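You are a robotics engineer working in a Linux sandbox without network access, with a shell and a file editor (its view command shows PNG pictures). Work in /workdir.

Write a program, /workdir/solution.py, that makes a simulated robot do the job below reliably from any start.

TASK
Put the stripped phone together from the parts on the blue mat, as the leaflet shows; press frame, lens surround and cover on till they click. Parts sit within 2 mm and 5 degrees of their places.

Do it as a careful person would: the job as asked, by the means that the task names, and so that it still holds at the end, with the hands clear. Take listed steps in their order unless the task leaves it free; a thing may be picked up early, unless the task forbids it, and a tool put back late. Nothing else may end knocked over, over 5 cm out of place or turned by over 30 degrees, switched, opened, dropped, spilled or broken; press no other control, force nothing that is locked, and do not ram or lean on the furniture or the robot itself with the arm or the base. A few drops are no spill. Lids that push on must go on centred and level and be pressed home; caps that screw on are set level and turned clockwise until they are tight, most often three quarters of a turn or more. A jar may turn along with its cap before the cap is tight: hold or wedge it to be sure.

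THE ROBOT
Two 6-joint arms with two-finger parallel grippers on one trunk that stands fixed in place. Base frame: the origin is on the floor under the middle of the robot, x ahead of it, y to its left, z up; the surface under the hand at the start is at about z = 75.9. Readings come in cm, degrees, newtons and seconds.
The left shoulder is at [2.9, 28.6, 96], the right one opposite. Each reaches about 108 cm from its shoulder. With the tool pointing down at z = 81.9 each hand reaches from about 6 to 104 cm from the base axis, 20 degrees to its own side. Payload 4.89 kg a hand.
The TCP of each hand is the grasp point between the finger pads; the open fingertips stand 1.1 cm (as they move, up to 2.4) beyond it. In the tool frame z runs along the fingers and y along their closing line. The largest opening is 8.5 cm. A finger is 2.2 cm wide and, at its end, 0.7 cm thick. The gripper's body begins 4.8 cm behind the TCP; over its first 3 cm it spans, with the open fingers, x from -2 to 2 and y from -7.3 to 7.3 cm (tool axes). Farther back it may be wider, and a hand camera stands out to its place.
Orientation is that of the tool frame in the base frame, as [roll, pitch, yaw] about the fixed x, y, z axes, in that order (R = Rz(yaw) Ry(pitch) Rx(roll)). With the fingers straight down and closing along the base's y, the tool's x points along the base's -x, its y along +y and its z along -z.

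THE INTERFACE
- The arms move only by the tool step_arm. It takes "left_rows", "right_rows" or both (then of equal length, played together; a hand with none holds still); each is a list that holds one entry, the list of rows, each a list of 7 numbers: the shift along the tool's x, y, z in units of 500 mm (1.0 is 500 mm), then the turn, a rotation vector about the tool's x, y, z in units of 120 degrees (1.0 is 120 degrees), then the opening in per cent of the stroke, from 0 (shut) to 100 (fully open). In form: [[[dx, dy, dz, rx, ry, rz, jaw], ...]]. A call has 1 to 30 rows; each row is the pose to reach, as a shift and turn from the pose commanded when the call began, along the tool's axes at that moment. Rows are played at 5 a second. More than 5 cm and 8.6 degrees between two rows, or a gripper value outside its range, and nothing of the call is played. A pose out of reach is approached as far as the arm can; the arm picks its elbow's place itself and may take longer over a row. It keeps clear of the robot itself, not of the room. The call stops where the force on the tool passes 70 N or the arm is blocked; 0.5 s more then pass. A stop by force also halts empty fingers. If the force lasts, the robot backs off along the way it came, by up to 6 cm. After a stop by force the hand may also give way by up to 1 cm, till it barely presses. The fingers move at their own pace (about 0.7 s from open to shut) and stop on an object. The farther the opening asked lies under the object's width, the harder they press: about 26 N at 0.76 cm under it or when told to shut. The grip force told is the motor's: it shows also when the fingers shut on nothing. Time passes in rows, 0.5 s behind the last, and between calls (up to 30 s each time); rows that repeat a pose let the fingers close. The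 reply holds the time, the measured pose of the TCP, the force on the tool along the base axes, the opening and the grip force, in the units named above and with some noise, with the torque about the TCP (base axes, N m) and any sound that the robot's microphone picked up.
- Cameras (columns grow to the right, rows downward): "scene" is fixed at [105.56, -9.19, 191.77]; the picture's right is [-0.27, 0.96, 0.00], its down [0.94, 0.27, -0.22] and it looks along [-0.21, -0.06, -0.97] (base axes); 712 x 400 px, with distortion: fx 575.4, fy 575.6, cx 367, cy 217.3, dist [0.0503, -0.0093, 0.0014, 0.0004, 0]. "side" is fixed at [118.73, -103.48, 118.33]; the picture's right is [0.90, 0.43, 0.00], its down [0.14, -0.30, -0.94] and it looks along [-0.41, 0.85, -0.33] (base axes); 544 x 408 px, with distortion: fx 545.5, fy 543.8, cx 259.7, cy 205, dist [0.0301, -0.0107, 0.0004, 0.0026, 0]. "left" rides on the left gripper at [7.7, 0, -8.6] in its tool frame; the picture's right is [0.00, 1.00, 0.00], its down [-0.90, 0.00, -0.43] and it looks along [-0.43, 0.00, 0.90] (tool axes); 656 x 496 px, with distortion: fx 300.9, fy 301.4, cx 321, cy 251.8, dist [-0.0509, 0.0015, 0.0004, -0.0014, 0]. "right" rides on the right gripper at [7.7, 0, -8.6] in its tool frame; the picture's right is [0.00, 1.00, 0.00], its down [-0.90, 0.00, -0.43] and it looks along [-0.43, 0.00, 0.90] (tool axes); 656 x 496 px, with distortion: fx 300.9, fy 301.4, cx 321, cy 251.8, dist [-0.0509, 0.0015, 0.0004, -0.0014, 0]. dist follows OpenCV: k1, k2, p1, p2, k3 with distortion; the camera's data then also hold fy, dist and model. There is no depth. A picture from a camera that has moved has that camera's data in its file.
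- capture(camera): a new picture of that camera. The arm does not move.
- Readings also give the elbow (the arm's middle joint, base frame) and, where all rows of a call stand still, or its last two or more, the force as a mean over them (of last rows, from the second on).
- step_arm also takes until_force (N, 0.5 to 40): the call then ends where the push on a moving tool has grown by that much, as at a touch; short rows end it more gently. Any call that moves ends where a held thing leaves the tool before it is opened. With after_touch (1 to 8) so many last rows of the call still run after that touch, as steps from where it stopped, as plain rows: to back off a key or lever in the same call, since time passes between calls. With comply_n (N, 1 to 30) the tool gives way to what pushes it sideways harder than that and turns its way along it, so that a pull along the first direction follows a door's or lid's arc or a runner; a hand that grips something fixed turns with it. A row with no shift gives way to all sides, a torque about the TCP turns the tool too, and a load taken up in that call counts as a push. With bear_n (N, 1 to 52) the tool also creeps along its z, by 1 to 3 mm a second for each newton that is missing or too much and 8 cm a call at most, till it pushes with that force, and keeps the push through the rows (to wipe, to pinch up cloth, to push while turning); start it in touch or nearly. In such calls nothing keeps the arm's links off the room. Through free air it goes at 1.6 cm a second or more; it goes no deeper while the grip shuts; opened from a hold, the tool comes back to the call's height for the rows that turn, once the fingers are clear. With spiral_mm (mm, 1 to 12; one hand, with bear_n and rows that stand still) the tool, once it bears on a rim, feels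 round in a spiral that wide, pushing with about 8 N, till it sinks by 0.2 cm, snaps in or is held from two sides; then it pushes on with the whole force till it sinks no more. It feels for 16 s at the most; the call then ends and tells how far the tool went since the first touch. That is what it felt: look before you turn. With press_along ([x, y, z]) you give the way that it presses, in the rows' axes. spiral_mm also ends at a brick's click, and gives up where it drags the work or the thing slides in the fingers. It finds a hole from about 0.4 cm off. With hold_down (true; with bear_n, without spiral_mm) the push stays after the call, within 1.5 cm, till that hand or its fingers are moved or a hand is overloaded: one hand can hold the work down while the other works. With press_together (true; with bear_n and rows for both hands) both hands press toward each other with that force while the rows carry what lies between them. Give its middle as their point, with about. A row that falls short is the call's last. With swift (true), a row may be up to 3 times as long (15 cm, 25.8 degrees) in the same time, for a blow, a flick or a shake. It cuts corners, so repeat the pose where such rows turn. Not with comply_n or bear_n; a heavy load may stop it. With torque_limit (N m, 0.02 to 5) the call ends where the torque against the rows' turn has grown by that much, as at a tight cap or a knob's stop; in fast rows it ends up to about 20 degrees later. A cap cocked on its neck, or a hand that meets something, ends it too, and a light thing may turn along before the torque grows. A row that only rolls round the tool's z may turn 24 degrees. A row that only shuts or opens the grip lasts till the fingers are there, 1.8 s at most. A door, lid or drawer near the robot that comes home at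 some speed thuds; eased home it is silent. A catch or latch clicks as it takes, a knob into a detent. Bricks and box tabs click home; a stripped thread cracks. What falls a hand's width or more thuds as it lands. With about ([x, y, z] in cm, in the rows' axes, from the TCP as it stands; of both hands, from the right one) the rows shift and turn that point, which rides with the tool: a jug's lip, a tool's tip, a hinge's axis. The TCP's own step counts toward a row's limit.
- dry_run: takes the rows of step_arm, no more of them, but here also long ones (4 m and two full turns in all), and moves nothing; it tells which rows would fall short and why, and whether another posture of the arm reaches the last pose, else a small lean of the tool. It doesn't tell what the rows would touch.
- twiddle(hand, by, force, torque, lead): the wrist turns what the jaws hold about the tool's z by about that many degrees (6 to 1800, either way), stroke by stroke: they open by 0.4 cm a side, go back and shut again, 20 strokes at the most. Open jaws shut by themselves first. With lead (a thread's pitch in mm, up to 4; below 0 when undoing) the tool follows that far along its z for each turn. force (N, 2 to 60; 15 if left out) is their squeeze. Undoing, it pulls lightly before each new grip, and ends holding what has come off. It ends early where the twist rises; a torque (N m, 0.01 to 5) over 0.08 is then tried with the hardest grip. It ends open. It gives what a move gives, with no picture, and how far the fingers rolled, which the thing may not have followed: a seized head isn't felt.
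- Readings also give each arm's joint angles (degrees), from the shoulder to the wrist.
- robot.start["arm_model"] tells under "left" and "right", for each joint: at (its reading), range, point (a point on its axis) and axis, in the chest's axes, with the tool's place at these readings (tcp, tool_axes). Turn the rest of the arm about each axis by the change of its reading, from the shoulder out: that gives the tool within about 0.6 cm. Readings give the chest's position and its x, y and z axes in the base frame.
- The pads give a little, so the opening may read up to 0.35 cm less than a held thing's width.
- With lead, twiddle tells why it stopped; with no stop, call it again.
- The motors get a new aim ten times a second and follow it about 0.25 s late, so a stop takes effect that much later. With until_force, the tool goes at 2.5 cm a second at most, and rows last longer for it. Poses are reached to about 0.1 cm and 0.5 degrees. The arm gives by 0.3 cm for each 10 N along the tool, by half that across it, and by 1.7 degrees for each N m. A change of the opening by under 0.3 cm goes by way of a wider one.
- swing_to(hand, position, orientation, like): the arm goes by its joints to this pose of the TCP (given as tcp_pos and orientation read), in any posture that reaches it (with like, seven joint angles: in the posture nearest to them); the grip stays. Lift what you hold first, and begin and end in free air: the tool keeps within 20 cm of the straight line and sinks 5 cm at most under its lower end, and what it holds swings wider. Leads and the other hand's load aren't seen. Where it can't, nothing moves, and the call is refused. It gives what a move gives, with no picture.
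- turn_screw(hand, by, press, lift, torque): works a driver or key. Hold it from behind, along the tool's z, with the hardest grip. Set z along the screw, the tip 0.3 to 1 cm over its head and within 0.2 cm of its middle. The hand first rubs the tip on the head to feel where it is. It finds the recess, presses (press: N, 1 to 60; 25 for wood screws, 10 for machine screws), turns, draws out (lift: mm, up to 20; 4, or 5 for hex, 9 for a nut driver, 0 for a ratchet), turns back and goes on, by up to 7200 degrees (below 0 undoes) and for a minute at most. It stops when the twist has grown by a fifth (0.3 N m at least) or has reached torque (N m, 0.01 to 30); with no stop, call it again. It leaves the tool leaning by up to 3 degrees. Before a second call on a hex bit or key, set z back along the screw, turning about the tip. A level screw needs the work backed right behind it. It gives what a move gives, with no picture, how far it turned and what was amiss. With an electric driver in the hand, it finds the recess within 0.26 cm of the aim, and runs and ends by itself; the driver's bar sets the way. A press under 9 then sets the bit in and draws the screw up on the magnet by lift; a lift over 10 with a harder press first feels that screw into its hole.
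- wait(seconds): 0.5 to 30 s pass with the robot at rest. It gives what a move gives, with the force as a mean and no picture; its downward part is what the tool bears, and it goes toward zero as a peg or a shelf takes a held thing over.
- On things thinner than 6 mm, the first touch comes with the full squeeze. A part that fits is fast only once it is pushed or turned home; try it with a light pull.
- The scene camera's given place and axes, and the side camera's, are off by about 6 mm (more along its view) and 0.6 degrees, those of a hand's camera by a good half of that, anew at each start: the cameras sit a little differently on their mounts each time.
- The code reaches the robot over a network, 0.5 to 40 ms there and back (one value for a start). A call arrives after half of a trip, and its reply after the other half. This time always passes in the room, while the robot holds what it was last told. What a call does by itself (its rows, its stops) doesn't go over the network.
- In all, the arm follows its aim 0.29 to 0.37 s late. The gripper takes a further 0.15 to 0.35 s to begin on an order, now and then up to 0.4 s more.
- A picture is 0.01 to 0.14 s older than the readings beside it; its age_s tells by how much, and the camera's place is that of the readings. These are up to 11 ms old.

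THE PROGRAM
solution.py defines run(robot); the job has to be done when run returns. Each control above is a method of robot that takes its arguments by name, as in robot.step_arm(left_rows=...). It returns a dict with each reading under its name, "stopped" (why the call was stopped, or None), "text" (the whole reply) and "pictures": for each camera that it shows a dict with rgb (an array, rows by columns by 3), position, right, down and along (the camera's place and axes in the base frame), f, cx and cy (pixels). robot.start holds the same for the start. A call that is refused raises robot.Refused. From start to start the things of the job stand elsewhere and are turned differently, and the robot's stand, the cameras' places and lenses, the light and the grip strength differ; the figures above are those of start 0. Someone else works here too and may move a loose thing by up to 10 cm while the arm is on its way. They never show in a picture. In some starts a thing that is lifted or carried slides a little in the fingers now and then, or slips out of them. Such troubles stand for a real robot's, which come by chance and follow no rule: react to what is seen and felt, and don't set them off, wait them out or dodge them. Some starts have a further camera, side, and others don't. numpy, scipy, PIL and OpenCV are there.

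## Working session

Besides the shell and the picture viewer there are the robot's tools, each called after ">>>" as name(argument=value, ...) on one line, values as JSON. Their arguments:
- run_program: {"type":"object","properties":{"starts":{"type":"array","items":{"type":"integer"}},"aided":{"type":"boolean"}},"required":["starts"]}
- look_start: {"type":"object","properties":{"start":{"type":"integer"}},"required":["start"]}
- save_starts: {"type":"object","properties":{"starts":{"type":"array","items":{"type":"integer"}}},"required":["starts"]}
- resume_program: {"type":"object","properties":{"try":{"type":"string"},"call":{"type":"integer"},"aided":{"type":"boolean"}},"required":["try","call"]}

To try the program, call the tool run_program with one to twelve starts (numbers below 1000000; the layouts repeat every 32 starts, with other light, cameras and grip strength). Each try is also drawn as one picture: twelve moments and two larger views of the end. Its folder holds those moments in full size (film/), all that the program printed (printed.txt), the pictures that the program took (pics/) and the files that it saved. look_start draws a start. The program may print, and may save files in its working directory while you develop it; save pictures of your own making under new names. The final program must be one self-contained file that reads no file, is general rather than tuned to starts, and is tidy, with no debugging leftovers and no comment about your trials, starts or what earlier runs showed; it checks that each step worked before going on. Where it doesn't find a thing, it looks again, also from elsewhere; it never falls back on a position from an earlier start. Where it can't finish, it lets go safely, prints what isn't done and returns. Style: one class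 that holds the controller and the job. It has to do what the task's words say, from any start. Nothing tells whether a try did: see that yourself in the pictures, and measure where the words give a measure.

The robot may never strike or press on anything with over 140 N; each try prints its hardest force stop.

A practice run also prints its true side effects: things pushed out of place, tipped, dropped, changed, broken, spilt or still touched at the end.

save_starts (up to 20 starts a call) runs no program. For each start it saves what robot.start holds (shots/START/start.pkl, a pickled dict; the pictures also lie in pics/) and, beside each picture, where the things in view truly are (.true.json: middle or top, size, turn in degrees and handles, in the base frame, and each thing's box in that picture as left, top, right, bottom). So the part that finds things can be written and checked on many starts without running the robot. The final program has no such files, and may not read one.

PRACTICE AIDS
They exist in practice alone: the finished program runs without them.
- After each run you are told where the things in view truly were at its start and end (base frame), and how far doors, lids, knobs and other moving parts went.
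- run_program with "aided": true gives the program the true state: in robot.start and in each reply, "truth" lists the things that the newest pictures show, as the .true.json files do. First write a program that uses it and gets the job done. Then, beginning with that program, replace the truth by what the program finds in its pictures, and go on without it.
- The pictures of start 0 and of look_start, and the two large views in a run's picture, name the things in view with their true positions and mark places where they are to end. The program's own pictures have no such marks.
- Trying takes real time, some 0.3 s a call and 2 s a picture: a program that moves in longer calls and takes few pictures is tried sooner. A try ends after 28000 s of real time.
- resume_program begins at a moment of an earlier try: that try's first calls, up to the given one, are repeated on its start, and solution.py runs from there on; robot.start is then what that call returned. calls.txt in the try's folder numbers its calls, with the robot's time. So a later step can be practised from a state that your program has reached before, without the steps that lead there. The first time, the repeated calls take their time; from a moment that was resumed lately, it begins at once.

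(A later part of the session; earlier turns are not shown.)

```bash
cd /workdir; sed -n 330,680p dev/job.py
```

```text
                *picture.get("dist", np.zeros(5)))
        tool = camera @ np.linalg.inv(self.mount) if on_hand else None
        rgb = np.asarray(picture["rgb"], np.float32)
        return View(rgb, self.exposure(rgb), lens, camera, tool, self.width())

    def look(self):
        reply = self.robot.capture(camera="left")
        self.listen(reply)
        view = self.view_of(reply["pictures"]["left"], True)
        self.bias_samples.append(view.tool[:3, 3] - self.reading["left_tcp_pos"])
        bias = np.median(self.bias_samples[-7:], axis=0)
        self.aim = self.shift(*(bias - self.bias)) @ self.aim
        self.bias = bias
        return view

    def viewpoint(self, target, twist, distance):
        """A pose that shows a point ahead of the fingers, leaning only as far as the arm's reach demands."""
        heading = np.radians(self.posture(self.shift(*target) @ DOWN)[1])
        poses = [self.shift(*target) @ self.turn(lean * np.sin(heading), -lean * np.cos(heading)) @ self.turn(z=twist)
                 @ self.shift(2, 0, max(distance, 5.5 + 3.2 * np.tan(np.radians(lean)))) @ DOWN
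                 for lean in range(0, 60, 3)]
        return next(filter(self.allowed, poses), None)

    def eye(self, view):
        return view.camera if view.tool is None else view.camera @ self.mount_fix

    def project(self, view, points, eye=None):
        eye = self.eye(view) if eye is None else eye
        local = (points - eye[:3, 3]) @ eye[:3, :3]
        depth = np.maximum(local[..., 2], 1e-3)
        x, y = np.clip(local[..., 0] / depth, -2, 2), np.clip(local[..., 1] / depth, -2, 2)
        fx, fy, cx, cy, k1, k2, p1, p2, k3 = view.lens
        r2 = x * x + y * y
        gain = 1 + r2 * (k1 + r2 * (k2 + r2 * k3))
        return np.stack([fx * (x * gain + 2 * p1 * x * y + p2 * (r2 + 2 * x * x)) + cx,
                         fy * (y * gain + p1 * (r2 + 2 * y * y) + 2 * p2 * x * y) + cy], axis=-1)

    def visible(self, view, points):
        """Which points lie in the picture and not behind the gripper."""
        pixels = self.project(view, points)
        seen = ((pixels > 4) & (pixels < np.array(view.rgb.shape[1::-1]) - 5)).all(axis=-1)
        if view.tool is None:
            return seen
        to_tool = np.linalg.inv(view.tool)
        eye = self.apply(to_tool, self.eye(view)[:3, 3])
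        ray = self.apply(to_tool, points) - eye
        for plane in (FINGER_HALF, 0.0, -FINGER_HALF):
            share = (plane - eye[0]) / np.minimum(ray[..., 0], -1e-6)
            aside = np.abs(eye[1] + share * ray[..., 1]) - view.opening / 2
            height = self.fingertip(view.opening) - eye[2] - share * ray[..., 2]
            outside = FINGER_THICK + 0.1 + np.interp(height, (0.7, 0.9, 2.5, 3.5), (0, 0.8, 1.2, 6))
            finger = (height > -0.08) & (aside > -0.06) & (aside < outside)
            seen &= ~((share < 1.02) & (finger | (height > 4.4)))
        return seen

    # ---- finding parts

    @staticmethod
    @lru_cache
    def outline(part):
        """Points along the edges of a part: place, outward normal, and index of the shape."""
        spacing = np.clip(part.shapes[0].half_x / 14, 0.06, 0.2)
        rows = []
        for index, shape in enumerate(part.shapes):
            half = np.array([shape.half_x, shape.half_y])
            if shape.radius >= half.max():
                normals = [(np.cos(angle), np.sin(angle)) for angle in np.arange(20) * np.pi / 10]
                spots = [half * normal for normal in normals]
            else:
                spots, normals = [], []
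                for normal in np.array([(1, 0), (0, 1), (-1, 0), (0, -1)]):
                    side = np.abs(normal[::-1])
                    length = half @ side - max(shape.radius, 0.08)
                    for along in np.linspace(-length, length, max(2, int(2 * length / spacing))):
                        spots.append(half * normal + along * side)
                        normals.append(normal)
            rows += [(shape.x + x, shape.y + y, shape.z, *normal, 0, index) for (x, y), normal in zip(spots, normals)]
        rows = np.array(rows)
        return rows[:, :3], rows[:, 3:6], rows[:, 6].astype(int)

    def contour(self, part, pose, view):
        """The edge points of a part that this view may show: a body's near sides have a lower edge too."""
        points, normals, index = self.outline(part)
        sight = self.apply(np.linalg.inv(pose), self.eye(view)[:3, 3]) - points
        facing = (sight * normals).sum(axis=1) / np.abs(sight[:, 2])
        kind = np.array([shape.kind for shape in part.shapes])[index]
        near, seated = (kind == "body") & (facing > 0.15), self.in_place(part, pose)
        keep = ~((kind == "hole") & (facing < -0.15)) & ~(near & seated)
        for other in LEAFLET:
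            if other.name in self.done and self.covers(other, part):
                place, body = self.seat_in(other, part), other.shapes[0]
                keep &= (np.abs(points[:, :2] - place[:2]) > (body.half_x + 0.1, body.half_y + 0.1)).any(axis=1)
        lower = np.r_[np.zeros(keep.sum(), bool), np.ones((keep & near).sum(), bool)]
        points = np.vstack([points[keep], points[keep & near] * (1, 1, 0)])
        normals = np.vstack([normals[keep], normals[keep & near]])
        seen = self.visible(view, self.apply(pose, points))
        return points[seen], normals[seen], (seen & ~lower).sum()

    @staticmethod
    def covers(other, part):
        return part in (other.base, other.base.base)

    @staticmethod
    def seat_in(other, part):
        return np.add(other.seat, 0 if other.base is part else other.base.seat)

    def edges(self, view, pose, points, normals, reach):
        """Searches the picture across each edge point. Gives pixel, direction and whether an edge is there."""
        pixels = self.project(view, self.apply(pose, points))
        along = self.project(view, self.apply(pose, points + 0.01 * np.cross((0, 0, 1), normals))) - pixels
        along /= np.linalg.norm(along, axis=1, keepdims=True) + 1e-9
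        across = along[:, ::-1] * (1, -1)
        steps = np.arange(-reach - 1, reach + 1.01, 0.25)
        grid = (pixels[:, None, None] + steps[:, None, None] * across[:, None, None]
                + np.array([-1.0, 0, 1])[:, None] * along[:, None, None]).astype(np.float32)
        samples = cv2.remap(view.rgb, grid.reshape(len(pixels), -1, 2), None, cv2.INTER_CUBIC)
        profile = samples.reshape(len(pixels), len(steps), 3, 3).mean(axis=2)
        slope = np.linalg.norm(profile[:, 6:] - profile[:, :-6], axis=2)
        before, here, after, steps = slope[:, :-2], slope[:, 1:-1], slope[:, 2:], steps[4:-4]
        worth = np.sqrt(here) * np.exp(-0.5 * (steps / reach) ** 2) * ((here >= before) & (here > after))
        pick = np.arange(len(pixels)), worth.argmax(axis=1)
        bend = np.minimum(before[pick] - 2 * here[pick] + after[pick], -1e-6)
        distance = steps[pick[1]] + 0.125 * (before[pick] - after[pick]) / bend
        found = (worth[pick] > 0) & (here[pick] > 7)
        return pixels + np.where(found, distance, 0)[:, None] * across, across, found

    def misfit(self, sightings, pose, mount_fix):
        return np.concatenate([
            ((self.project(view, self.apply(pose, points), view.camera @ mount_fix) - pixels) * across).sum(axis=1)
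            for view, points, pixels, across in sightings])

    def fit(self, part, pose, views, spread, reaches=(4, 2.5, 1.5, 1.5), calibrate=False):
        """Fits a part's pose (and the camera's mount) to the edges. Gives it and the share of edges met."""
        prior = np.r_[spread, (0.5, 0.5, 0.5, 0.5, 0.5, 0.5) if calibrate else ()]
        state, start, start_fix, share = np.zeros(len(prior)), pose, self.mount_fix, 0.0

        def unpack(values):
            return start @ self.motion(values[:6]), start_fix @ self.motion(values[6:]) if calibrate else start_fix

        for reach in reaches:
            sightings, total = [], 0
            for view in views:
                points, normals, count = self.contour(part, pose, view)
                if len(points):
                    pixels, across, found = self.edges(view, pose, points, normals, reach)
                    sightings.append((view, points[found], pixels[found], across[found]))
                    total += count
            if sum(len(sighting[1]) for sighting in sightings) < 10:
                return pose, 0.0
            for _ in range(4):
                error = self.misfit(sightings, *unpack(state))
                slopes = np.column_stack([(self.misfit(sightings, *unpack(state + 1e-3 * unit)) - error) / 1e-3
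                                          for unit in np.eye(len(state))])
                weight = 1 / (1 + (error / (0.25 * reach)) ** 2) ** 2
                state -= np.linalg.solve((slopes.T * weight) @ slopes + np.diag(prior ** -2.0),
                                         (slopes.T * weight) @ error + state / prior ** 2)
            pose, self.mount_fix = unpack(state)
            share = (np.abs(self.misfit(sightings, pose, self.mount_fix)) < 0.7).sum() / max(total, 10)
        return pose, share

    @classmethod
    def paint(cls, part, spots, blur):
        """The colours of a part at spots of its top, and how much of each spot belongs to it."""
        colours, mask = 0, cls.outside(part.shapes[0], spots) < -blur
        for shape in part.shapes:
            cover = np.clip(0.5 - cls.outside(shape, spots) / blur, 0, 1)
            colours += cover * (np.multiply.outer(shape.colour, np.ones_like(cover)) - colours)
            if shape.kind == "hole":
                mask = mask * (1 - cover)
        return colours, mask

    @classmethod
    @lru_cache(400)
    def drawing(cls, part, yaw, scale, size):
        """A part from above, in layers: the doubled directions of its edges, its colours and its mask."""
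        spin = cls.turn(z=yaw)
        spots = (np.moveaxis(np.mgrid[-size:size + 1, -size:size + 1], 0, -1) * scale) @ spin[:2, :2]
        colours, mask = cls.paint(part, spots, scale)
        mask = mask / mask.sum()
        points, normals, _ = cls.outline(part)
        cells = np.rint(cls.apply(spin, points)[:, :2] / scale).astype(int) + size
        doubled = 2 * (np.arctan2(normals[:, 1], normals[:, 0]) + np.radians(yaw))
        edges = np.zeros(mask.shape, complex)
        np.add.at(edges, tuple(cells.T), np.exp(1j * doubled) / len(points))
        return np.float32([edges.real, edges.imag, *(colours * mask), mask, (colours ** 2).sum(axis=0) * mask])

    @staticmethod
    def outside(shape, spots):
        """How far spots lie outside a shape, seen from above."""
        x = np.abs(spots[..., 0] - shape.x) - shape.half_x + shape.radius
        y = np.abs(spots[..., 1] - shape.y) - shape.half_y + shape.radius
        return np.hypot(np.maximum(x, 0), np.maximum(y, 0)) + np.minimum(np.maximum(x, y), 0) - shape.radius

    def search(self, part, view, plane, reach, swing=180):
        """Looks for a part that lies on a plane, near its origin. Gives the best (score, pose) pairs."""
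        body = part.shapes[0]
        radius = np.hypot(body.half_x, body.half_y)
        pixel = np.linalg.norm((self.eye(view) - plane)[:3, 3]) / view.lens[0]
        scale = round(max(np.clip(radius / 20, 0.07, 0.28), pixel), 2)
        size = int(radius / scale) + 2
        half = np.ceil(np.broadcast_to(reach, 2) / scale).astype(int) + size
        cells = np.moveaxis(np.mgrid[-half[0]:half[0] + 1, -half[1]:half[1] + 1], 0, -1) * scale
        surface = self.apply(plane, np.dstack([cells, np.full(cells.shape[:2], body.z)]))
        image = cv2.remap(cv2.GaussianBlur(view.rgb, (0, 0), 0.4 * scale / pixel),
                          self.project(view, surface).astype(np.float32), None, cv2.INTER_LINEAR) * view.gain
        seen = np.float32(self.visible(view, surface))
        dx, dy = (cv2.Sobel(image, cv2.CV_32F, *order) / 8 for order in ((0, 1), (1, 0)))
        xx, yy, xy = ((a * b).sum(axis=2) for a, b in ((dx, dx), (dy, dy), (dx, dy)))
        layers = np.array([(xx - yy) / (xx + yy + 150), 2 * xy / (xx + yy + 150), *np.moveaxis(-2 * image, 2, 0),
                           (image ** 2).sum(axis=2), np.ones_like(seen)]) * seen
        padded = [fft.next_fast_len(length, True) for length in seen.shape]
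        spectra = fft.rfft2(layers, padded)
        cells = cells[size:-size, size:-size]
        best, best_yaw = np.full(cells.shape[:2], -1.0), np.zeros(cells.shape[:2])
        pitch = int(np.clip(np.degrees(2 * scale / radius), 4, 10))
        count = int(min(swing, 180 / part.turns) / pitch + 0.5)
        for yaw in range(-count * pitch, count * pitch + 1, pitch):
            kernels = fft.rfft2(self.drawing(part, yaw, scale, size), padded).conj()
            terms = spectra * kernels
            sums = fft.irfft2([terms[:2].sum(axis=0), terms[2:].sum(axis=0), spectra[6] * kernels[5]], padded)
            lines, difference, shown = sums[:, :best.shape[0], :best.shape[1]]
            score = lines / np.maximum(shown, 0.7) * self.kinship(difference / np.maximum(shown, 0.05))
            score[shown < 0.4] = -1
            best_yaw[score > best] = yaw
            best = np.maximum(best, score)
        found = []
        for _ in range(3):
            cell = np.unravel_index(best.argmax(), best.shape)
            if best[cell] > 0.12:
                found.append((float(best[cell]), plane @ self.shift(*cells[cell]) @ self.turn(z=best_yaw[cell])))
            best[np.linalg.norm(cells - cells[cell], axis=2) < body.half_y] = -1
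        return found

    @staticmethod
    def kinship(difference):
        """From a mean squared difference of colours to a figure between 0 and 1."""
        return 1 / (1 + np.maximum(difference, 0) / 110 ** 2)

    def likeness(self, part, pose, views):
        """How well the colours seen at a pose match those of a part."""
        body = part.shapes[0]
        spots = self.footprint(part, 13) * 0.9 + (0, 0, body.z)
        colours, mask = self.paint(part, spots, 0.05)
        points, differences = self.apply(pose, spots), []
        for view in views:
            seen = self.visible(view, points) & (mask > 0.5)
            samples = cv2.remap(view.rgb, self.project(view, points)[None].astype(np.float32), None, cv2.INTER_LINEAR)
            differences += list(((samples[0] * view.gain - colours.T) ** 2).sum(axis=1)[seen])
        return float(self.kinship(np.mean(differences))) if differences else 0.0

    @staticmethod
    def exposure(rgb):
        """The gain that gives the mat its usual brightness."""
        red, green, blue = rgb[::4, ::4].reshape(-1, 3).T
        mat = (blue > 1.25 * green) & (green > 1.5 * red) & (blue > 70)
        if mat.sum() < 100:
            return 1.0
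        return float(np.clip((BLUE[1] + BLUE[2]) / np.percentile((green + blue)[mat], 60), 0.6, 1.8))

    # ---- what stands on the mat

    def loose(self):
        return [part for part in LEAFLET if part.name not in self.done]

    def seat(self, part):
        return self.poses[part.base.name] @ self.shift(*part.seat)

    def in_place(self, part, pose):
        if part.base is None or part.base.name not in self.poses:
            return False
        error = self.offset(self.seat(part), pose)
        return np.hypot(*error[:2]) < 0.18 and abs(error[2]) < 0.15 and np.linalg.norm(error[3:]) < 4.5

    def upright(self, part, pose):
        """Of the ways round in which a part looks the same, the one nearest to the phone's."""
        pitch = 360 / part.turns
        return pose @ self.turn(z=pitch * np.round(self.yaw(np.linalg.inv(pose) @ self.mat) / pitch))

    @staticmethod
    def footprint(part, count=5):
        body, shares = part.shapes[0], np.linspace(-1, 1, count)
        return np.array([(x * body.half_x, y * body.half_y, 0) for x in shares for y in shares])

    @staticmethod
    def thickness(part):
        return max(shape.z for shape in part.shapes)

    def ground(self, points, but, margin=0.0):
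        """The height of the highest thing within a margin of each point, leaving one part out."""
        blocks = [(shape, self.mat) for shape in HOUSING] + self.pads
        blocks += [(part.shapes[0]._replace(z=self.thickness(part)), self.poses[part.name])
                   for part in LEAFLET if part is not but and part.name in self.poses]
        heights = np.full(np.shape(points)[:-1], self.mat[2, 3] + MAT_LEVEL)
        for shape, pose in blocks:
            local = self.apply(np.linalg.inv(pose), points)
            local[..., 2] = shape.z
            top = np.where(self.outside(shape, local) < margin, self.apply(pose, local)[..., 2], -np.inf)
            heights = np.maximum(heights, top)
        return heights

    def resting(self, part, pose):
        """Roughly where a part comes to lie if it is let go at a pose."""
        return self.levelled(pose, float(self.ground(self.apply(pose, self.footprint(part) * 0.7), part).mean()))

    def on_phone(self, pose):
        return self.outside(FIXTURE, self.offset(self.mat, pose)) < 0

    # ---- setting up

    def find_chassis(self):
        home = self.aim
        for x, y in ((0, 0), (0, 15), (-10, -10), (10, 0)):
            self.go(self.shift(x, y) @ home, step=4)
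            scene = self.view_of(self.robot.capture(camera="scene")["pictures"]["scene"], False)
            for view in (self.look(), scene):
                found = self.search(CHASSIS, view, self.shift(*WORK_CENTRE), WORK_REACH)
                if found and found[0][0] > 0.33 and self.calibrate(found[0][1]):
                    return True
        return False

    def calibrate(self, pose):
        """Learns how the camera sits on the hand, from views round the chassis and a touch of its floor."""
        self.mat, views = pose, []
        self.travel(pose @ self.shift(0, 0, 14) @ DOWN)
        found = self.search(CHASSIS, self.look(), pose, 5)
        if not found or found[0][0] < 0.33:
            return False
        pose = found[0][1]
        for x, y, z, yaw in ((1, 0, 12, 0), (1, 2, 7, 40), (1, 3, 4.5, 90), (5, 0, 4.5, 0), (0, -3, 4.5, -90),
                             (-1, 0, 4, 0)):
            self.go(pose @ self.shift(x, y, z) @ self.turn(z=yaw) @ DOWN)
            views.append(self.look())
            pose, share = self.fit(CHASSIS, pose, views, LEVEL, (8, 5, 3, 1.5), calibrate=len(views) > 1)
            if share < 0.5:
                return False
        floor = pose @ self.shift(CHASSIS.shapes[1].x, 0, self.fingertip(0)) @ DOWN
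        self.go(self.shift(z=1.2) @ floor, opening=0, rest=4)
        self.go(self.shift(z=0.4) @ floor, step=0.4, rest=3)
        if not self.feel(floor[2, 3] - 1.5, 4):
            return False
        rise = self.tip_height() - pose[2, 3]
        self.mount_fix = self.shift(*(rise * views[0].camera[2, :3])) @ self.mount_fix
        self.poses[CHASSIS.name] = self.mat = self.shift(z=rise) @ pose
        return True

    def survey(self):
        """Finds the loose parts in views of the whole mat, the large ones first."""
        stations = []
        for y in (17, 0, -17):
            target = self.mat @ self.shift(0, y, PAD_LEVEL)
            tool = self.viewpoint(target[:3, 3], self.yaw(self.mat), 15)
```

```bash
cd /workdir; sed -n 680,1001p dev/job.py
```

```text
            tool = self.viewpoint(target[:3, 3], self.yaw(self.mat), 15)
            if tool is not None:
                self.travel(tool, opening=STROKE)
            stations.append((self.look(), target))
        places = {}
        for part in sorted(self.loose(), key=lambda part: -part.shapes[0].half_y):
            found = [pair for view, target in stations for pair in self.search(part, view, target, 15)]
            for score, pose in sorted(found, key=lambda pair: -pair[0]):
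                if score > 0.28 and not self.on_phone(pose) and all(
                        self.outside(other.shapes[0], self.offset(place, pose)) > 0 for other, place in places.items()):
                    places[part] = self.poses[part.name] = self.upright(part, pose)
                    break
        self.pads = self.pads or [(pad, pose) for part, pose in places.items() for pad in self.pads_of(part)]

    @staticmethod
    def pads_of(part):
        halves = np.array([part.shapes[0].half_x, part.shapes[0].half_y])
        return BARS if part is FRAME else [Shape("body", 0, 0, *(halves - np.clip(halves / 4, 0.2, 0.5)), 0, 0)]

    # ---- finding a part again

    def candidates(self, part, view, guess, reach):
        """Poses near the guess at which a view may show the part, level or else leaning on something."""
        heights = [z - guess[2, 3] for z in self.mat[2, 3] + np.array([MAT_LEVEL, PAD_LEVEL, -0.2, 0.4])]
        found = [pair for z in heights for pair in self.search(part, view, self.shift(z=z) @ guess, reach)[:2]]
        if max((score for score, _ in found), default=0) < 0.55:
            swing = 32 if part.shapes[0].half_y > 2 else 180
            for z in heights[1:]:
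                for lean in (-24, -12, 12, 24):
                    for turn in (self.turn(x=lean), self.turn(y=lean)):
                        found += self.search(part, view, self.shift(z=z - 0.3) @ guess @ turn, reach, swing)[:1]
        found.sort(key=lambda pair: -pair[0])
        return [self.upright(part, pose) for score, pose in found[:8] if score > max(0.22, 0.6 * found[0][0])]

    def refine(self, part, pose, views):
        """Fits a part from a rough pose, lying level unless a tilt fits clearly better. Gives (merit, pose)."""
        pose, share = self.fit(part, pose, views, FREE, (8, 5, 3, 2, 1.5))
        level = min(self.mat[2, 3] + np.array([MAT_LEVEL, PAD_LEVEL]), key=lambda level: abs(level - pose[2, 3]))
        known = abs(level - pose[2, 3]) < 0.35
        flat = self.fit(part, self.levelled(pose, level if known else None), views, SLIDING if known else LEVEL)
        handicap = 0.12 if self.tilt(pose) > 1 + 5 / part.shapes[0].half_x else 0.3
        pose, share = max(flat, (pose, share - handicap), key=lambda fit: fit[1])
        return share * self.likeness(part, pose, views), pose

    def locate(self, part, guess, reach=4.5):
        """Looks at a part from three sides, near a guess. Gives its pose however it lies, or None."""
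        tool = self.grasp(part, self.levelled(guess), plain=True)[0]
        last = self.yaw(self.mat) if tool is None else self.twist(tool)[0]
        inward = self.yaw(self.mat) + np.copysign(90, self.offset(self.mat, guess)[1])
        first = min(last - 90, last + 90, key=lambda twist: abs(twist - inward) + abs(twist) / 10)
        views, poses = [], [guess]
        for twist, distance in zip(np.linspace(first, last, 3), (9, 5.5, 5.5)):
            target = np.clip(self.offset(self.mat, poses[0])[:3], (-20, -VIEW_HALF, PAD_LEVEL), (20, VIEW_HALF, 0.4))
            tool = self.viewpoint(self.apply(self.mat, target), twist, distance)
            if tool is not None and self.travel(tool, opening=0):
                views.append(self.look())
                if len(views) == 1:
                    poses = self.candidates(part, views[0], self.levelled(guess), reach)
                if not poses:
                    return None
        if not views:
            return None
        merit, pose = max((self.refine(part, pose, views) for pose in poses), key=lambda fit: fit[0])
        return pose if merit > 0.36 else None

    def find(self, part):
        """Looks for a part where it was last, then all over the mat, then at its seat."""
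        pose = self.locate(part, self.poses[part.name]) if part.name in self.poses else None
        if pose is None:
            last = self.poses.get(part.name)
            self.survey()
            if self.poses.get(part.name) is not last:
                pose = self.locate(part, self.poses[part.name])
        return self.locate(part, self.seat(part)) if pose is None else pose

    # ---- taking a part

    def grips(self, part, pose):
        """Ways to grip a part: their cost, the pose of the middle between the fingertips, and the width."""
        body = part.shapes[0]
        depth = np.clip(pose[2, 3] - self.mat[2, 3] - MAT_LEVEL - 0.03, -0.02, 0.3)
        for side in (0, 180, 90, -90):
            half_length, half_width = (body.half_y, body.half_x) if side % 180 else (body.half_x, body.half_y)
            if 2 * half_width > STROKE - 0.6:
                continue
            face, cost = pose @ self.turn(z=side), 5 * bool(side % 180)
            seated = self.seat(part) @ self.turn(z=side) @ self.shift(z=2.7) @ DOWN
            detour = abs(self.twist(face @ DOWN)[0]) / 15 + 20 * (not self.allowed(seated))
            slope = np.arcsin(face[2, 1])
            for roll in np.linspace(0, slope, 1 + int(abs(slope) / 0.06)):
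                cos, sin = np.cos(roll), abs(np.sin(roll))
                tips = body.z / 2 * cos - half_width * sin - body.z + part.tips
                for along in np.linspace(-1, 1, 7) * max(0.9, 0.7 * half_length):
                    yield (cost + detour + 60 * sin + 2 * abs(along), face @ self.shift(along, 0, body.z / 2)
                           @ self.turn(x=-np.degrees(roll)) @ self.shift(z=tips), 2 * half_width * cos + body.z * sin)
            for lean in range(10, 60, 5):
                rise, height = np.tan(np.radians(lean)), depth + body.z / 2
                corner = (min(height / rise, 2 * FINGER_HALF) - height * rise) / 2
                for skew in range(-30, 31, 10) if half_width < 1.5 else (0,):
                    cos, sin = np.cos(np.radians(skew)), abs(np.sin(np.radians(skew)))
                    yield (cost + 30 + 1.5 * abs(skew), face @ self.turn(z=skew) @ self.shift(corner, 0, -depth)
                           @ self.turn(y=lean) @ self.shift(-FINGER_HALF), 2 * (half_width * cos + half_length * sin))

    def grasp(self, part, pose, plain=False):
        """The best pose of the tool to grip a part, the width there, and by how much other things keep it up."""
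        costs, tips, widths = (np.array(column) for column in zip(*self.grips(part, pose)))
        costs += [self.tilt(tip) for tip in tips]
        lifts = np.zeros(len(costs))
        if not plain:
            corners = np.array([self.apply(tip, self.fingers(width, FINGER_GAP)) for tip, width in zip(tips, widths)])
            lifts = np.maximum((self.ground(corners, part, 0.05) - corners[..., 2]).max(axis=1), 0)
            costs += 100 * lifts + 300 * np.maximum(lifts - 0.12, 0)
            for failed in self.failed_grasps:
                costs += 15 * (np.abs(tips - failed)[:, :3].max(axis=(1, 2)) < 0.4)
        for index in np.argsort(costs):
            tool = tips[index] @ self.shift(z=self.fingertip(widths[index])) @ DOWN
            if self.allowed(tool):
                return tool, widths[index], lifts[index]
        return None, None, None

    def pick(self, part, pose):
        """Grips a part and lifts it. Tells whether it is in the hand."""
        self.disturbed |= self.on_phone(pose)
        tool, width, lift = self.grasp(part, pose)
        if tool is None or not self.travel(self.shift(z=lift + 0.5) @ tool, opening=width + 2 * FINGER_GAP):
            return False
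        if not self.feel(tool[2, 3] + 0.1, TOUCH):
            self.settle(tool, 0.12, 0.03)
        hold = np.linalg.inv(tool) @ pose
        hold[::2, 3] = (np.linalg.inv(self.tool()) @ pose)[::2, 3]
        short = max(self.tool()[2, 3] - tool[2, 3], lift)
        narrow = min(width, 2 * np.abs(hold[1, :2]).round() @ (part.shapes[0].half_x, part.shapes[0].half_y))
        if short < lift + 0.25:
            self.grip(narrow - (0.65 if short < 0.12 else 0.35))
            if self.reading["left_finger_force"] > 3 and narrow - 0.3 < self.width() < width + 0.3:
                self.held, self.hold = part, hold
                if self.go(self.shift(z=1.0) @ self.aim, step=0.4):
                    self.check_hold()
                    return True
        self.failed_grasps.append(tool @ DOWN @ self.shift(z=-self.fingertip(width)))
        self.let_go()
        return False

    def check_hold(self):
        """Sees how the part sits in the fingers; a large one also shows if it has slid or tipped."""
        view, across = self.look(), np.abs(self.hold[1, :2])
        snug = (*(0.3 - 0.27 * across), 0.02, *(0.1 + 0.4 * across), 0.5)
        pose, share = self.fit(self.held, view.tool @ self.hold, [view], snug)
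        if self.held.shapes[0].half_x > 1.5:
            slid = self.fit(self.held, view.tool @ self.hold, [view], FREE, (12, 8, 4, 2.5, 1.5))
            if slid[1] > share + 0.08:
                pose, share = slid
        if share > 0.55:
            self.hold = np.linalg.inv(view.tool) @ pose

    def let_go(self):
        if self.held:
            self.poses[self.held.name], self.held = self.resting(self.held, self.tool() @ self.hold), None
        self.grip(self.width() + 0.6)
        self.go(self.shift(z=1.0) @ self.aim, step=0.5, rest=0)

    def free_spot(self):
        """Where the held part can lie flat and within easy reach: on the bare mat on its way, or else on a pad."""
        part, here = self.held, self.levelled(self.tool() @ self.hold, 0.0)
        places = self.apply(self.mat, [(x, y, MAT_LEVEL) for x in np.arange(-11, 11.1, 0.5) for y in range(-22, 23)])
        body = self.footprint(part, 9) @ here[:3, :3].T
        fingers = self.fingers(2 * part.shapes[0].half_y, FINGER_GAP) @ here[:3, :3].T
        points = places[:, None] + np.vstack([body, fingers])
        costs = sum(weight * (self.ground(points, part, margin).max(axis=1) > places[:, 2] + 0.1)
                    for margin, weight in ((0.3, 1000), (0.8, 6), (1.5, 3)))
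        costs += 1000 * (np.abs(self.apply(np.linalg.inv(self.mat), points)[..., :2]) > MAT_HALF).any(axis=(1, 2))
        costs = costs + sum(np.linalg.norm((places - end[:3, 3])[:, :2], axis=1) for end in (here, self.seat(part)))
        spots = [self.shift(*(place - here[:3, 3])) @ here for place in places[costs.argsort()[:(costs < 1000).sum()]]]
        spots += [pose for pad, pose in self.pads if pad in self.pads_of(part)]
        spots += [spot @ self.turn(z=180) for spot in spots]
        return next((spot for spot in spots if self.allowed(spot @ np.linalg.inv(self.hold))
                     and self.posture(spot @ self.shift(z=3) @ DOWN)[0] > 1.5), self.resting(part, here))

    def set_down(self):
        """Lays the held part down flat, to be gripped anew."""
        tool = self.free_spot() @ np.linalg.inv(self.hold)
        if self.travel(self.shift(z=self.fingers_stop(tool) + 0.4) @ tool):
            self.feel(tool[2, 3] - 0.3, TOUCH)
        self.let_go()

    def fingers_stop(self, tool):
        """How far above a pose of the tool the fingertips meet what is under them."""
        corners = self.apply(tool, self.fingers(self.width(), -0.1) + (0, 0, self.fingertip(self.width())))
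        return max(0.0, (self.ground(corners, self.held) - corners[:, 2]).max())

    # ---- putting a part in

    def measure(self, part):
        """Looks at what is to carry a part, from above the seat, and updates its pose."""
        base = part.base
        self.travel(self.seat(part) @ self.shift(1.5, 0, 4.8) @ DOWN, opening=STROKE)
        pose, share = self.fit(base, self.poses[base.name], [self.look()], SLIDING, (6, 4, 2.5, 1.5, 1.5))
        if share > 0.45:
            self.poses[base.name] = pose

    def seating(self):
        """The pose of the tool that puts the held part in its seat, if the hand is upright and reaches there."""
        tool = self.seat(self.held) @ np.linalg.inv(self.hold)
        return tool if self.tilt(tool) < 5 and self.allowed(tool) else None

    def put_in(self):
        """Lowers the held part into its seat as far as the fingers go, and lets go. Tells whether it got there."""
        part = self.held
        if self.seating() is None or not self.travel(self.shift(z=part.rim + 0.9) @ self.seating()):
            return False
        self.check_hold()
        tool = self.seating()
        if tool is None or not self.settle(self.shift(z=part.rim + 0.25) @ tool, 0.06, 0.15):
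            return False
        self.settle(self.shift(z=self.fingers_stop(tool) - 0.08) @ tool, 0.03, 0.1)
        self.let_go()
        self.poses[part.name] = self.seat(part)
        return True

    def touch(self, pose, spot, force):
        """Sets the shut fingers on a spot of a part that is thought to lie at a pose. Gives how much higher it is."""
        top = self.apply(pose, spot)
        tool = self.shift(*top) @ self.turn(z=self.yaw(self.mat)) @ self.shift(z=self.fingertip(0)) @ DOWN
        if self.opening or np.abs(self.offset(tool, self.aim)[:2]).max() > 0.1 or self.push() > 2 * force:
            self.ease_off()
            self.travel(self.shift(z=0.5) @ tool, opening=0)
        self.feel(tool[2, 3] - 0.25 - force / STIFFNESS, force)
        return self.tip_height() - top[2]

    def press(self, part):
        """Presses a part home, harder only till it clicks. Gives how high it stands, and whether it is in."""
        due = [other for other in LEAFLET[LEAFLET.index(part)::-1] if other.clicks] if part.clicks else []
        height = self.touch(self.seat(part), part.presses[0], TOUCH)
        if height < 0.2 and self.catches < len(due):
            for other, spot in [(other, spot) for other in due for spot in other.presses]:
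                if self.catches < len(due):
                    self.press_on(other, spot, len(due))
            height = self.touch(self.seat(part), part.presses[0], TOUCH)
        self.ease_off()
        return height, abs(height) < FLUSH * (1.5 if part.clicks else 1) and self.catches >= len(due)

    def press_on(self, part, spot, catches):
        """Presses on a spot of a part with growing force, till so many catches hold."""
        self.touch(self.seat(part), spot, TOUCH)
        for force in (5, 8, 12, 18):
            if self.catches < catches:
                self.feel(self.aim[2, 3] - 0.5, force)

    def slide(self, part, pose):
        """Drags a part that lies at a pose to its seat with the fingertips, and rubs it round till it sinks in."""
        self.touch(pose, part.presses[0], 3.5)
        end = self.levelled(self.seat(part), 0.0) @ np.linalg.inv(self.levelled(pose, 0.0)) @ self.aim
        angles = np.arange(1, 25) * np.pi / 4
        spiral = [self.shift(*(0.016 * angle * np.array([np.cos(angle), np.sin(angle)]))) @ end for angle in angles]
        self.go(end, *spiral, end, step=0.25)
        self.ease_off()
        self.poses[part.name] = self.seat(part)

    def install(self, part):
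        """Takes a part from wherever it lies to its seat, over again till it is felt to be in."""
        self.failed_grasps, slides, proud = [], 0, False
        for _ in range(12):
            if self.held:
                self.set_down()
            self.measure(part)
            pose = self.locate(part, self.seat(part), 1.2) if proud else self.find(part)
            if pose is None and proud:
                pose = self.seat(part) @ self.shift(z=part.rim / 2)
            if pose is None:
                continue
            self.poses[part.name], proud = pose, False
            error = self.offset(self.seat(part), pose)
            if np.hypot(*error[:2]) < 0.5 + part.shapes[0].half_y / 4 and abs(error[5]) < 10 and slides < 2:
                slides += 1
                self.slide(part, pose)
            elif self.pick(part, pose) and self.put_in():
                slides = 0
            else:
                if self.failed_grasps and not self.held and len(self.failed_grasps) % 3 == 0:
                    self.survey()
                continue
            height, home = self.press(part)
            if not home and height > -FLUSH:
                self.slide(part, self.seat(part))
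                height, home = self.press(part)
            if home:
                self.done.append(part.name)
                return True
            proud = height > -FLUSH
        return False

    def assemble(self):
        """Goes by the leaflet. If the fingers had to reach into the chassis, its parts are felt again at the end."""
        self.survey()
        inner = LEAFLET[:LEAFLET.index(FRAME)]
        for _ in range(2 * len(LEAFLET)):
            if self.disturbed and self.loose()[:1] == [FRAME]:
                self.done = [part.name for part in inner if self.press(part)[1]]
                self.disturbed = False
            if not self.loose() or not self.install(self.loose()[0]):
                break

    def finish(self):
        """Lays down what is still held, takes the hand away, and tells how far the job has come."""
        if self.held:
            self.set_down()
        if self.mat is not None:
            self.travel(self.mat @ self.shift(-10, 5, 22) @ DOWN, opening=STROKE)
        missing = [part.name for part in self.loose()]
        print("Not in place: " + ", ".join(missing) + "." if missing else "The phone is put together.")

    def run(self):
        try:
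            if self.find_chassis():
                self.assemble()
        except self.robot.Refused as refusal:
            print(f"The robot refused a call: {refusal}")
        self.finish()


def run(robot):
    PhoneRebuild(robot).run()
```

```bash
cd /workdir; cat dev/dbg.py; cat dev/mk.py; cat /tmp/replay.py; cat /tmp/edlib.py; cat /tmp/brief.sh; cat /tmp/t_loc.py; ls runs
```

```text
# ======== debug wrapper (development only)
import pickle, time, json, os, sys, traceback
np.set_printoptions(suppress=True, precision=3, linewidth=220)
CFG = json.load(open('/workdir/dev/cfg.json'))
def log(*a):
    with open('log.txt', 'a') as f: f.write(' '.join(str(x) for x in a) + '\n')
class Proxy:
    def __init__(s, r): s.r = r; s.start = r.start; s.Refused = r.Refused; s.n = 0; s.last = None; s.truth = r.start.get('truth'); s.hook = None
    def __getattr__(s, name):
        f = getattr(s.r, name)
        def call(**kw):
            if s.hook and name == 'step_arm': s.hook(kw)
            out = f(**kw); s.n += 1
            if out.get('truth'): s.truth = out['truth']
            if name != 'capture':
                with open('steps.txt', 'a') as h:
                    h.write(f"{s.n} t={out.get('clock')} p={out.get('left_tcp_pos')} o={out.get('left_orientation')} F={out.get('left_mean force', out.get('left_force'))} M={out.get('left_moment')} w={out.get('left_grip_width')} g={out.get('left_finger_force')} from={np.round(s.job.aim[:3,3]-s.job.bias,2)} rows={len(kw.get('left_rows',[[]])[0])}\n")
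                extra = [l for l in out['text'].split('\n') if not any(l.startswith(k) for k in ('left_', 'right_', 'clock', 'chest', 'left joints allow', 'right joints allow'))]
                extra = ' | '.join(l for l in extra if l.strip())
                if out['stopped'] or extra: log(f'  [{s.n}] TEXT', out['stopped'], extra[:400])
            return out
        return call
NAMES = {p.name: p for p in LEAFLET}
class Debug(PhoneRebuild):
    depth = 0
    def rel(s, pose):
        return None if pose is None else (s.offset(s.mat, pose) if s.mat is not None else s.offset(np.eye(4), pose))
    def say(s, *a): log(f'[{s.robot.n}]' + ' ' * s.depth, *a)
    def look(s):
        v = super().look(); s.k = s.robot.n
        pickle.dump(dict(view=(v.rgb.astype(np.uint8), *v[1:]), state=s.state(), truth=s.robot.truth), open(f'v{s.k:04d}.pkl', 'wb'))
        if s.robot.truth and s.mat is not None:
            things = s.robot.truth['things'] if isinstance(s.robot.truth, dict) else s.robot.truth
            cur = {t['name']: (t['centre'], t.get('yaw'), t.get('tilt'), t.get('foot_top_z')) for t in things if 'size' in t}
            old = s.__dict__.setdefault('_truth', {})
            for k, t in cur.items():
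                if k in old and old[k] != t: s.say('   TRUTH', k, t)
            old.update(cur)
        return v
    def state(s):
        d = {k: v for k, v in s.__dict__.items() if k not in ('robot', 'reading', 'depth') and not k.startswith('_')}
        return d | {'pads': [(tuple(a), b) for a, b in s.pads], 'held': s.held and s.held.name}
    def fit(s, part, pose, views, spread, *a, **k):
        p, share = super().fit(part, pose, views, spread, *a, **k)
        s.say(f'fit {part.name} v{s.k} n={len(views)} share={share:.2f}', s.rel(p), 'moved', s.offset(pose, p), *(['fix', s.offset(np.eye(4), s.mount_fix)] if k.get('calibrate') else []))
        s._fit = part, p, views[-1]
        return p, share
    def draw(s, part=None, p=None, v=None):
        if part is None: part, p, v = s._fit
        pts = s.contour(part, p, v)[0]
        if len(pts):
            px = s.project(v, s.apply(p, pts)); lo = np.maximum(px.min(0) - 25, 0).astype(int); hi = (px.max(0) + 25).astype(int)
            im = v.rgb[lo[1]:hi[1], lo[0]:hi[0], ::-1].astype(np.uint8); z = max(1, int(640 / max(im.shape)))
            im = cv2.resize(im, None, fx=z, fy=z, interpolation=cv2.INTER_CUBIC)
            for q in px: cv2.circle(im, tuple(np.rint(((q - lo + .5) * z - .5) * 16).astype(int).tolist()), 14, (0, 0, 255), -1, cv2.LINE_AA, 4)
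            cv2.imwrite(f'f{s.k:04d}_{part.name.replace(" ", "_")}.jpg', im)
    def measure(s, part):
        r = super().measure(part); s.draw(); return r
    def check_hold(s):
        r = super().check_hold(); s.draw(); s.say('hold', s.offset(DOWN, s.hold) if s.held else None); return r
    def locate(s, part, guess, *a):
        s.depth += 1; r = super().locate(part, guess, *a); s.depth -= 1
        if r is not None: s.draw(part, r, s._fit[2])
        s.say('locate', part.name, '->', s.rel(r), None if r is None else r[:3, 3]); return r
    def refine(s, *a):
        r = super().refine(*a); s.say(f'refine {r[0]:.2f}', s.rel(r[1])); return r
    def search(s, part, view, plane, *a, **k):
        f = super().search(part, view, plane, *a, **k)
        if s.tilt(plane) < 1: s.say(f'search {part.name}', *[f'{sc:.2f}@{s.rel(p)[[0,1,2,5]].round(1)}' for sc, p in f])
        return f
    def grasp(s, part, pose, plain=False):
        r = super().grasp(part, pose, plain)
        if not plain: s.say('grasp', None if r[0] is None else (s.offset(pose, r[0] @ DOWN), round(float(r[1]), 2), round(float(r[2]), 2)))
        return r
    def settle(s, goal, *a, **k):
        n = s.robot.n; r = super().settle(goal, *a, **k)
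        s.say(f'settle x{s.robot.n-n} err', s.tool()[:3, 3] - goal[:3, 3], s.offset(goal, s.tool())[3:], f'F={s.push():.1f}'); return r
    def feel(s, lowest, force, *a, **k):
        n = s.robot.n; r = super().feel(lowest, force, *a, **k)
        s.say(f'feel({force}) {r} x{s.robot.n-n} tips={s.tip_height()-s.mat[2,3]:.3f} at', s.rel(s.tool())[:2], s.reading.get('left_mean force'), 'catches', s.catches); return r
    def grip(s, o, *a, **k):
        r = super().grip(o, *a, **k); s.say(f'grip {o:.2f} -> {s.width()} g={s.reading["left_finger_force"]} F={s.reading.get("left_mean force")} tips={s.tip_height()-s.mat[2,3]:.3f}'); return r
    def attend(s):
        held = s.held; r = super().attend()
        if held and not s.held: s.say('!!! LOST', held.name, s.rel(s.poses[held.name]))
        return r
    def install(s, part):
        pickle.dump(dict(state=s.state(), n=s.robot.n, start={k: v for k, v in s.robot.start.items() if k != 'pictures'}), open(f'state_{LEAFLET.index(part)}.pkl', 'wb'))
        s.say('=== INSTALL', part.name, 't', s.reading['clock'])
        if CFG.get('stop') == LEAFLET.index(part): return False
        return super().install(part)
def wrap(name):
    def method(s, *a, **k):
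        s.depth += 1; r = getattr(super(Debug, s), name)(*a, **k); s.depth -= 1
        shown = s.rel(r) if isinstance(r, np.ndarray) and r.shape == (4, 4) else r
        s.say(name.upper(), getattr(a[0], 'name', '') if a else '', '->', shown); return r
    setattr(Debug, name, method)
for name in CFG['wrap']:
    if hasattr(PhoneRebuild, name): wrap(name)
def run(robot):
    t = time.time(); P = Proxy(robot)
    try:
        if CFG.get('resume'):
            d = pickle.load(open(CFG['resume'], 'rb')); P.start = d['start']; P.n = d['n']
            J = Debug(P); P.job = J; J.__dict__.update(d['state']); J.pads = [(Shape(*a), b) for a, b in J.pads]; J.held = NAMES.get(J.held)
            if 'left_tcp_pos' in robot.start: J.reading = robot.start
            else: J.go()
            if CFG.get('exp'):
                exec(open(CFG['exp']).read(), globals() | {'J': J})
            else:
                for part in J.loose():
                    if not J.install(part): break
                J.finish()
        else:
            J = Debug(P); P.job = J
            if CFG.get('exp'): exec(open(CFG['exp']).read(), globals() | {'J': J})
            else: J.run()
    except Exception:
        log(traceback.format_exc()); print(traceback.format_exc()[-600:])
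    print('calls', P.n, 'clock', J.reading['clock'], 'catches', J.catches, f'real {time.time()-t:.0f}s')
import sys,json
cfg=dict(wrap=['calibrate','survey','pick','set_down','free_spot','put_in','press','slide','nudge'])
for a in sys.argv[1:]:
    if '=' in a:
        k,v=a.split('=',1); cfg[k]=int(v) if v.lstrip('-').isdigit() else v
json.dump(cfg,open('/workdir/dev/cfg.json','w'))
s=open('/workdir/dev/job.py').read()
if 'final' not in sys.argv: s+=open('/workdir/dev/dbg.py').read()
open('/workdir/solution.py','w').write(s)
import sys,pickle,glob,re,numpy as np,importlib
sys.path.insert(0,'/workdir/dev')
np.set_printoptions(suppress=True, precision=2, linewidth=200)
import job
from job import *
NAMES={p.name:p for p in (*LEAFLET,CHASSIS)}
TN={'logic board':'logic board','large camera':'large camera','small camera':'small camera','socket board':'socket board','loudspeaker':'phone loudspeaker','vibration motor':'vibration motor','battery':'phone battery','inner frame':'inner frame','lens surround':'lens surround','cover':'teal phone cover','chassis':'phone chassis'}
class R: pass
def load(d,k):
    x=pickle.load(open(f'/workdir/runs/{d}/v{k:04d}.pkl','rb')); v=x['view']
    return View(np.float32(v[0]),*v[1:]),x['state'],x.get('truth')
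def mk(d,state,cls=PhoneRebuild):
    r=R(); r.start=pickle.load(open(f'/workdir/shots/{int(d.split("start")[1])%32}/start.pkl','rb'))
    J=cls(r); J.__dict__.update(state); J.pads=[(Shape(*a),b) for a,b in J.pads]; J.held=NAMES.get(J.held); return J
def true_of(truth,name):
    if not truth: return None
    th=truth['things'] if isinstance(truth,dict) else truth
    return next(((t['centre'],t['yaw']+90,t['tilt']) for t in th if t['name']==TN[name]),None)
def keys(d): return [int(f[-8:-4]) for f in sorted(glob.glob(f'/workdir/runs/{d}/v*.pkl'))]
p='/workdir/dev/job.py'; s=open(p).read()
def rep(a,b,n=1):
    global s
    assert s.count(a)==n,(s.count(a),a); s=s.replace(a,b)
def between(a,b,new):
    global s
    i=s.index(a); j=s.index(b,i); s=s[:i]+new+s[j:]
def save():
    open(p,'w').write(s)
    for i,l in enumerate(s.split('\n')):
        if len(l)>120: print('long',i+1,len(l))
#!/bin/bash
# usage: brief.sh RUN [starts]
cd /workdir/runs; r=$1; shift
for d in $(if [ $# -gt 0 ]; then for s in "$@"; do echo ${r}_start$s; done; else ls -d ${r}_start*; fi); do echo "#### $d"
grep -E "INSTALL|LOST|PICK|PUT_IN|PRESS |SLIDE|SET_DOWN|TEXT|locate.*None|SURVEY|Traceback|NUDGE" $d/log.txt | sed -E 's/^ *\[[0-9]+\] *//; s/np.float64\((-?[0-9]\.[0-9]{2})[0-9e-]*\)/\1/; s/np\.//g; s/logic board|small camera|large camera|socket board|vibration motor|loudspeaker|battery|inner frame|lens surround|cover//; s/ +-> +/ /; s/=== INSTALL +t ([0-9]+).*/|\1:/; s/TEXT None heard: //; s/TEXT stopped in row ([0-9]+).{13}: (.{20}).*/<\2>/; s/TEXT None left hand out of reach.*/<reach>/; s/PICK True/P/; s/PICK False/p-FAIL/; s/PUT_IN True/I/; s/PUT_IN False/i/; s/SET_DOWN None/D/; s/SLIDE None/S/; s/PRESS \((.*), True_?\)/\1/; s/PRESS \((.*), False_?\)/\1!/; s/SURVEY None/survey/; s/locate None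 None/notfound/; s/!!! LOST +\[ *([-0-9.]+) +([-0-9.]+).*/LOST(\1,\2)/' | tr '\n' ' ' | cut -c1-1200; echo; done
from replay import *
for d in sys.argv[2:]:
    K=keys(d)
    for l in open(f'/workdir/runs/{d}/log.txt'):
        m=re.match(r'\[(\d+)\] locate (.*?) -> (.*)',l)
        if not m or 'None' in m[3] or not re.search(sys.argv[1],m[2]): continue
        k=int(m[1]); i=K.index(k); vs=[load(d,q) for q in K[i-2:i+1]]; J=mk(d,vs[0][1]); part=NAMES[m[2]]
        views=[v[0] for v in vs]; guess=J.poses[part.name]
        poses=J.candidates(part,views[0],J.levelled(guess),4.5)
        if not poses: print(d,k,m[2],'none'); continue
        merit,pose=max((J.refine(part,p,views) for p in poses),key=lambda f:f[0])
        old=np.array(m[3].split(']')[0][1:].split(),float)
        print(d[4:],k,f'{m[2][:9]:9s} {merit:.2f}',J.offset(J.mat,pose),'old',old,'true',true_of(vs[-1][2],m[2]))
002_start1
004_start0
005_start5
006_start5
007_start5
008_start5
009_start5
010_start5
011_start5
012_start5
013_start5
014_start5
015_start5
016_start12
016_start13
016_start19
016_start27
017_start0
017_start1
017_start12
017_start13
017_start19
017_start24
017_start27
017_start5
018_start0
018_start1
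018_start10
018_start12
018_start13
018_start19
018_start25
018_start5
019_start0
019_start10
019_start13
019_start14
019_start19
019_start2
019_start25
019_start3
019_start7
019_start9
```

```bash
cd /workdir; cp dev/job.py dev/job_v3.py; python3 dev/mk.py final; tail -3 solution.py
```

```text
def run(robot):
    PhoneRebuild(robot).run()
```

>>> run_program(starts=[37])

```text
start 37: the program ran to its end; ended at 650 s after 371 calls; force stops 0; side effects: none; picture: runs/020_start37/film.png
truly, at the start (base frame, cm): logic board middle [80.6, 11.0, 77.5], turned -90.0 degrees; large camera middle [81.3, 3.2, 77.5], turned -90.0 degrees; small camera middle [81.3, -1.8, 77.5], turned -90.0 degrees; socket board middle [75.3, 3.2, 77.5], turned -90.0 degrees; phone loudspeaker middle [75.3, -2.3, 77.5], turned -90.0 degrees; vibration motor middle [68.3, -2.3, 77.5], turned -90.0 degrees; phone battery middle [70.3, 11.5, 77.5], turned -90.0 degrees; inner frame middle [72.8, 36.8, 77.6], turned -90.0 degrees; lens surround middle [68.3, 3.2, 77.5], turned -90.0 degrees; teal phone cover middle [74.6, 48.3, 77.4], turned -90.0 degrees; phone rebuild leaflet middle [66.2, -33.6, 89.2], turned -99.0 degrees; phone chassis middle [72.8, 24.0, 78.2], turned -90.0 degrees; blue repair mat middle [72.8, 24.0, 77.1], turned -90.0 degrees; glue remover switch middle [87.8, -11.7, 78.7], slid to 0.0 (shut 0.0, open 0.6); electric glue remover middle [88.3, -12.2, 77.2], turned -38.0 degrees; charging plug middle [89.6, -34.9, 76.7], turned -9.0 degrees
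truly, at the end (base frame, cm): logic board middle [78.6, 24.0, 78.3], turned -90.0 degrees; large camera middle [79.5, 26.0, 78.4], turned -90.0 degrees; small camera middle [77.7, 26.0, 78.4], turned -90.0 degrees; socket board middle [66.2, 23.6, 78.3], turned -90.0 degrees; phone loudspeaker middle [66.3, 26.3, 78.3], turned -90.0 degrees; vibration motor middle [66.8, 21.3, 78.3], turned -91.0 degrees; phone battery middle [72.0, 24.0, 78.3], turned -90.0 degrees; inner frame middle [72.8, 24.0, 78.4], turned -90.0 degrees; lens surround middle [78.6, 26.0, 78.8], turned -90.0 degrees; teal phone cover middle [72.8, 24.0, 78.8], turned -90.0 degrees; phone chassis middle [72.8, 24.0, 78.2], turned -90.0 degrees; blue repair mat middle [72.8, 24.0, 77.1], turned -90.0 degrees; phone rebuild leaflet middle [66.2, -33.6, 89.2], turned -99.0 degrees; screw tray middle [92.5, 40.0, 76.6], turned -86.0 degrees; solder reel middle [97.2, 30.0, 77.1], turned -90.0 degrees; jar lid middle [92.0, 57.5, 82.1], turned -90.0 degrees
truly, parts that move: glue remover switch slides from 0 (shut) to 6 (open) mm: 0 at the start, 0 to 0 on the way, 0 at the end; screwdriver swivel turns from 0 (shut) to 360 (open) degrees: 0 at the start, 0 to 0 on the way, 0 at the end; glue remover rod turns from 0 (shut) to 360 (open) degrees: 0 at the start, 0 to 0 on the way, 0 at the end
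The phone is put together.
```

View /workdir/runs/020_start37/film.png

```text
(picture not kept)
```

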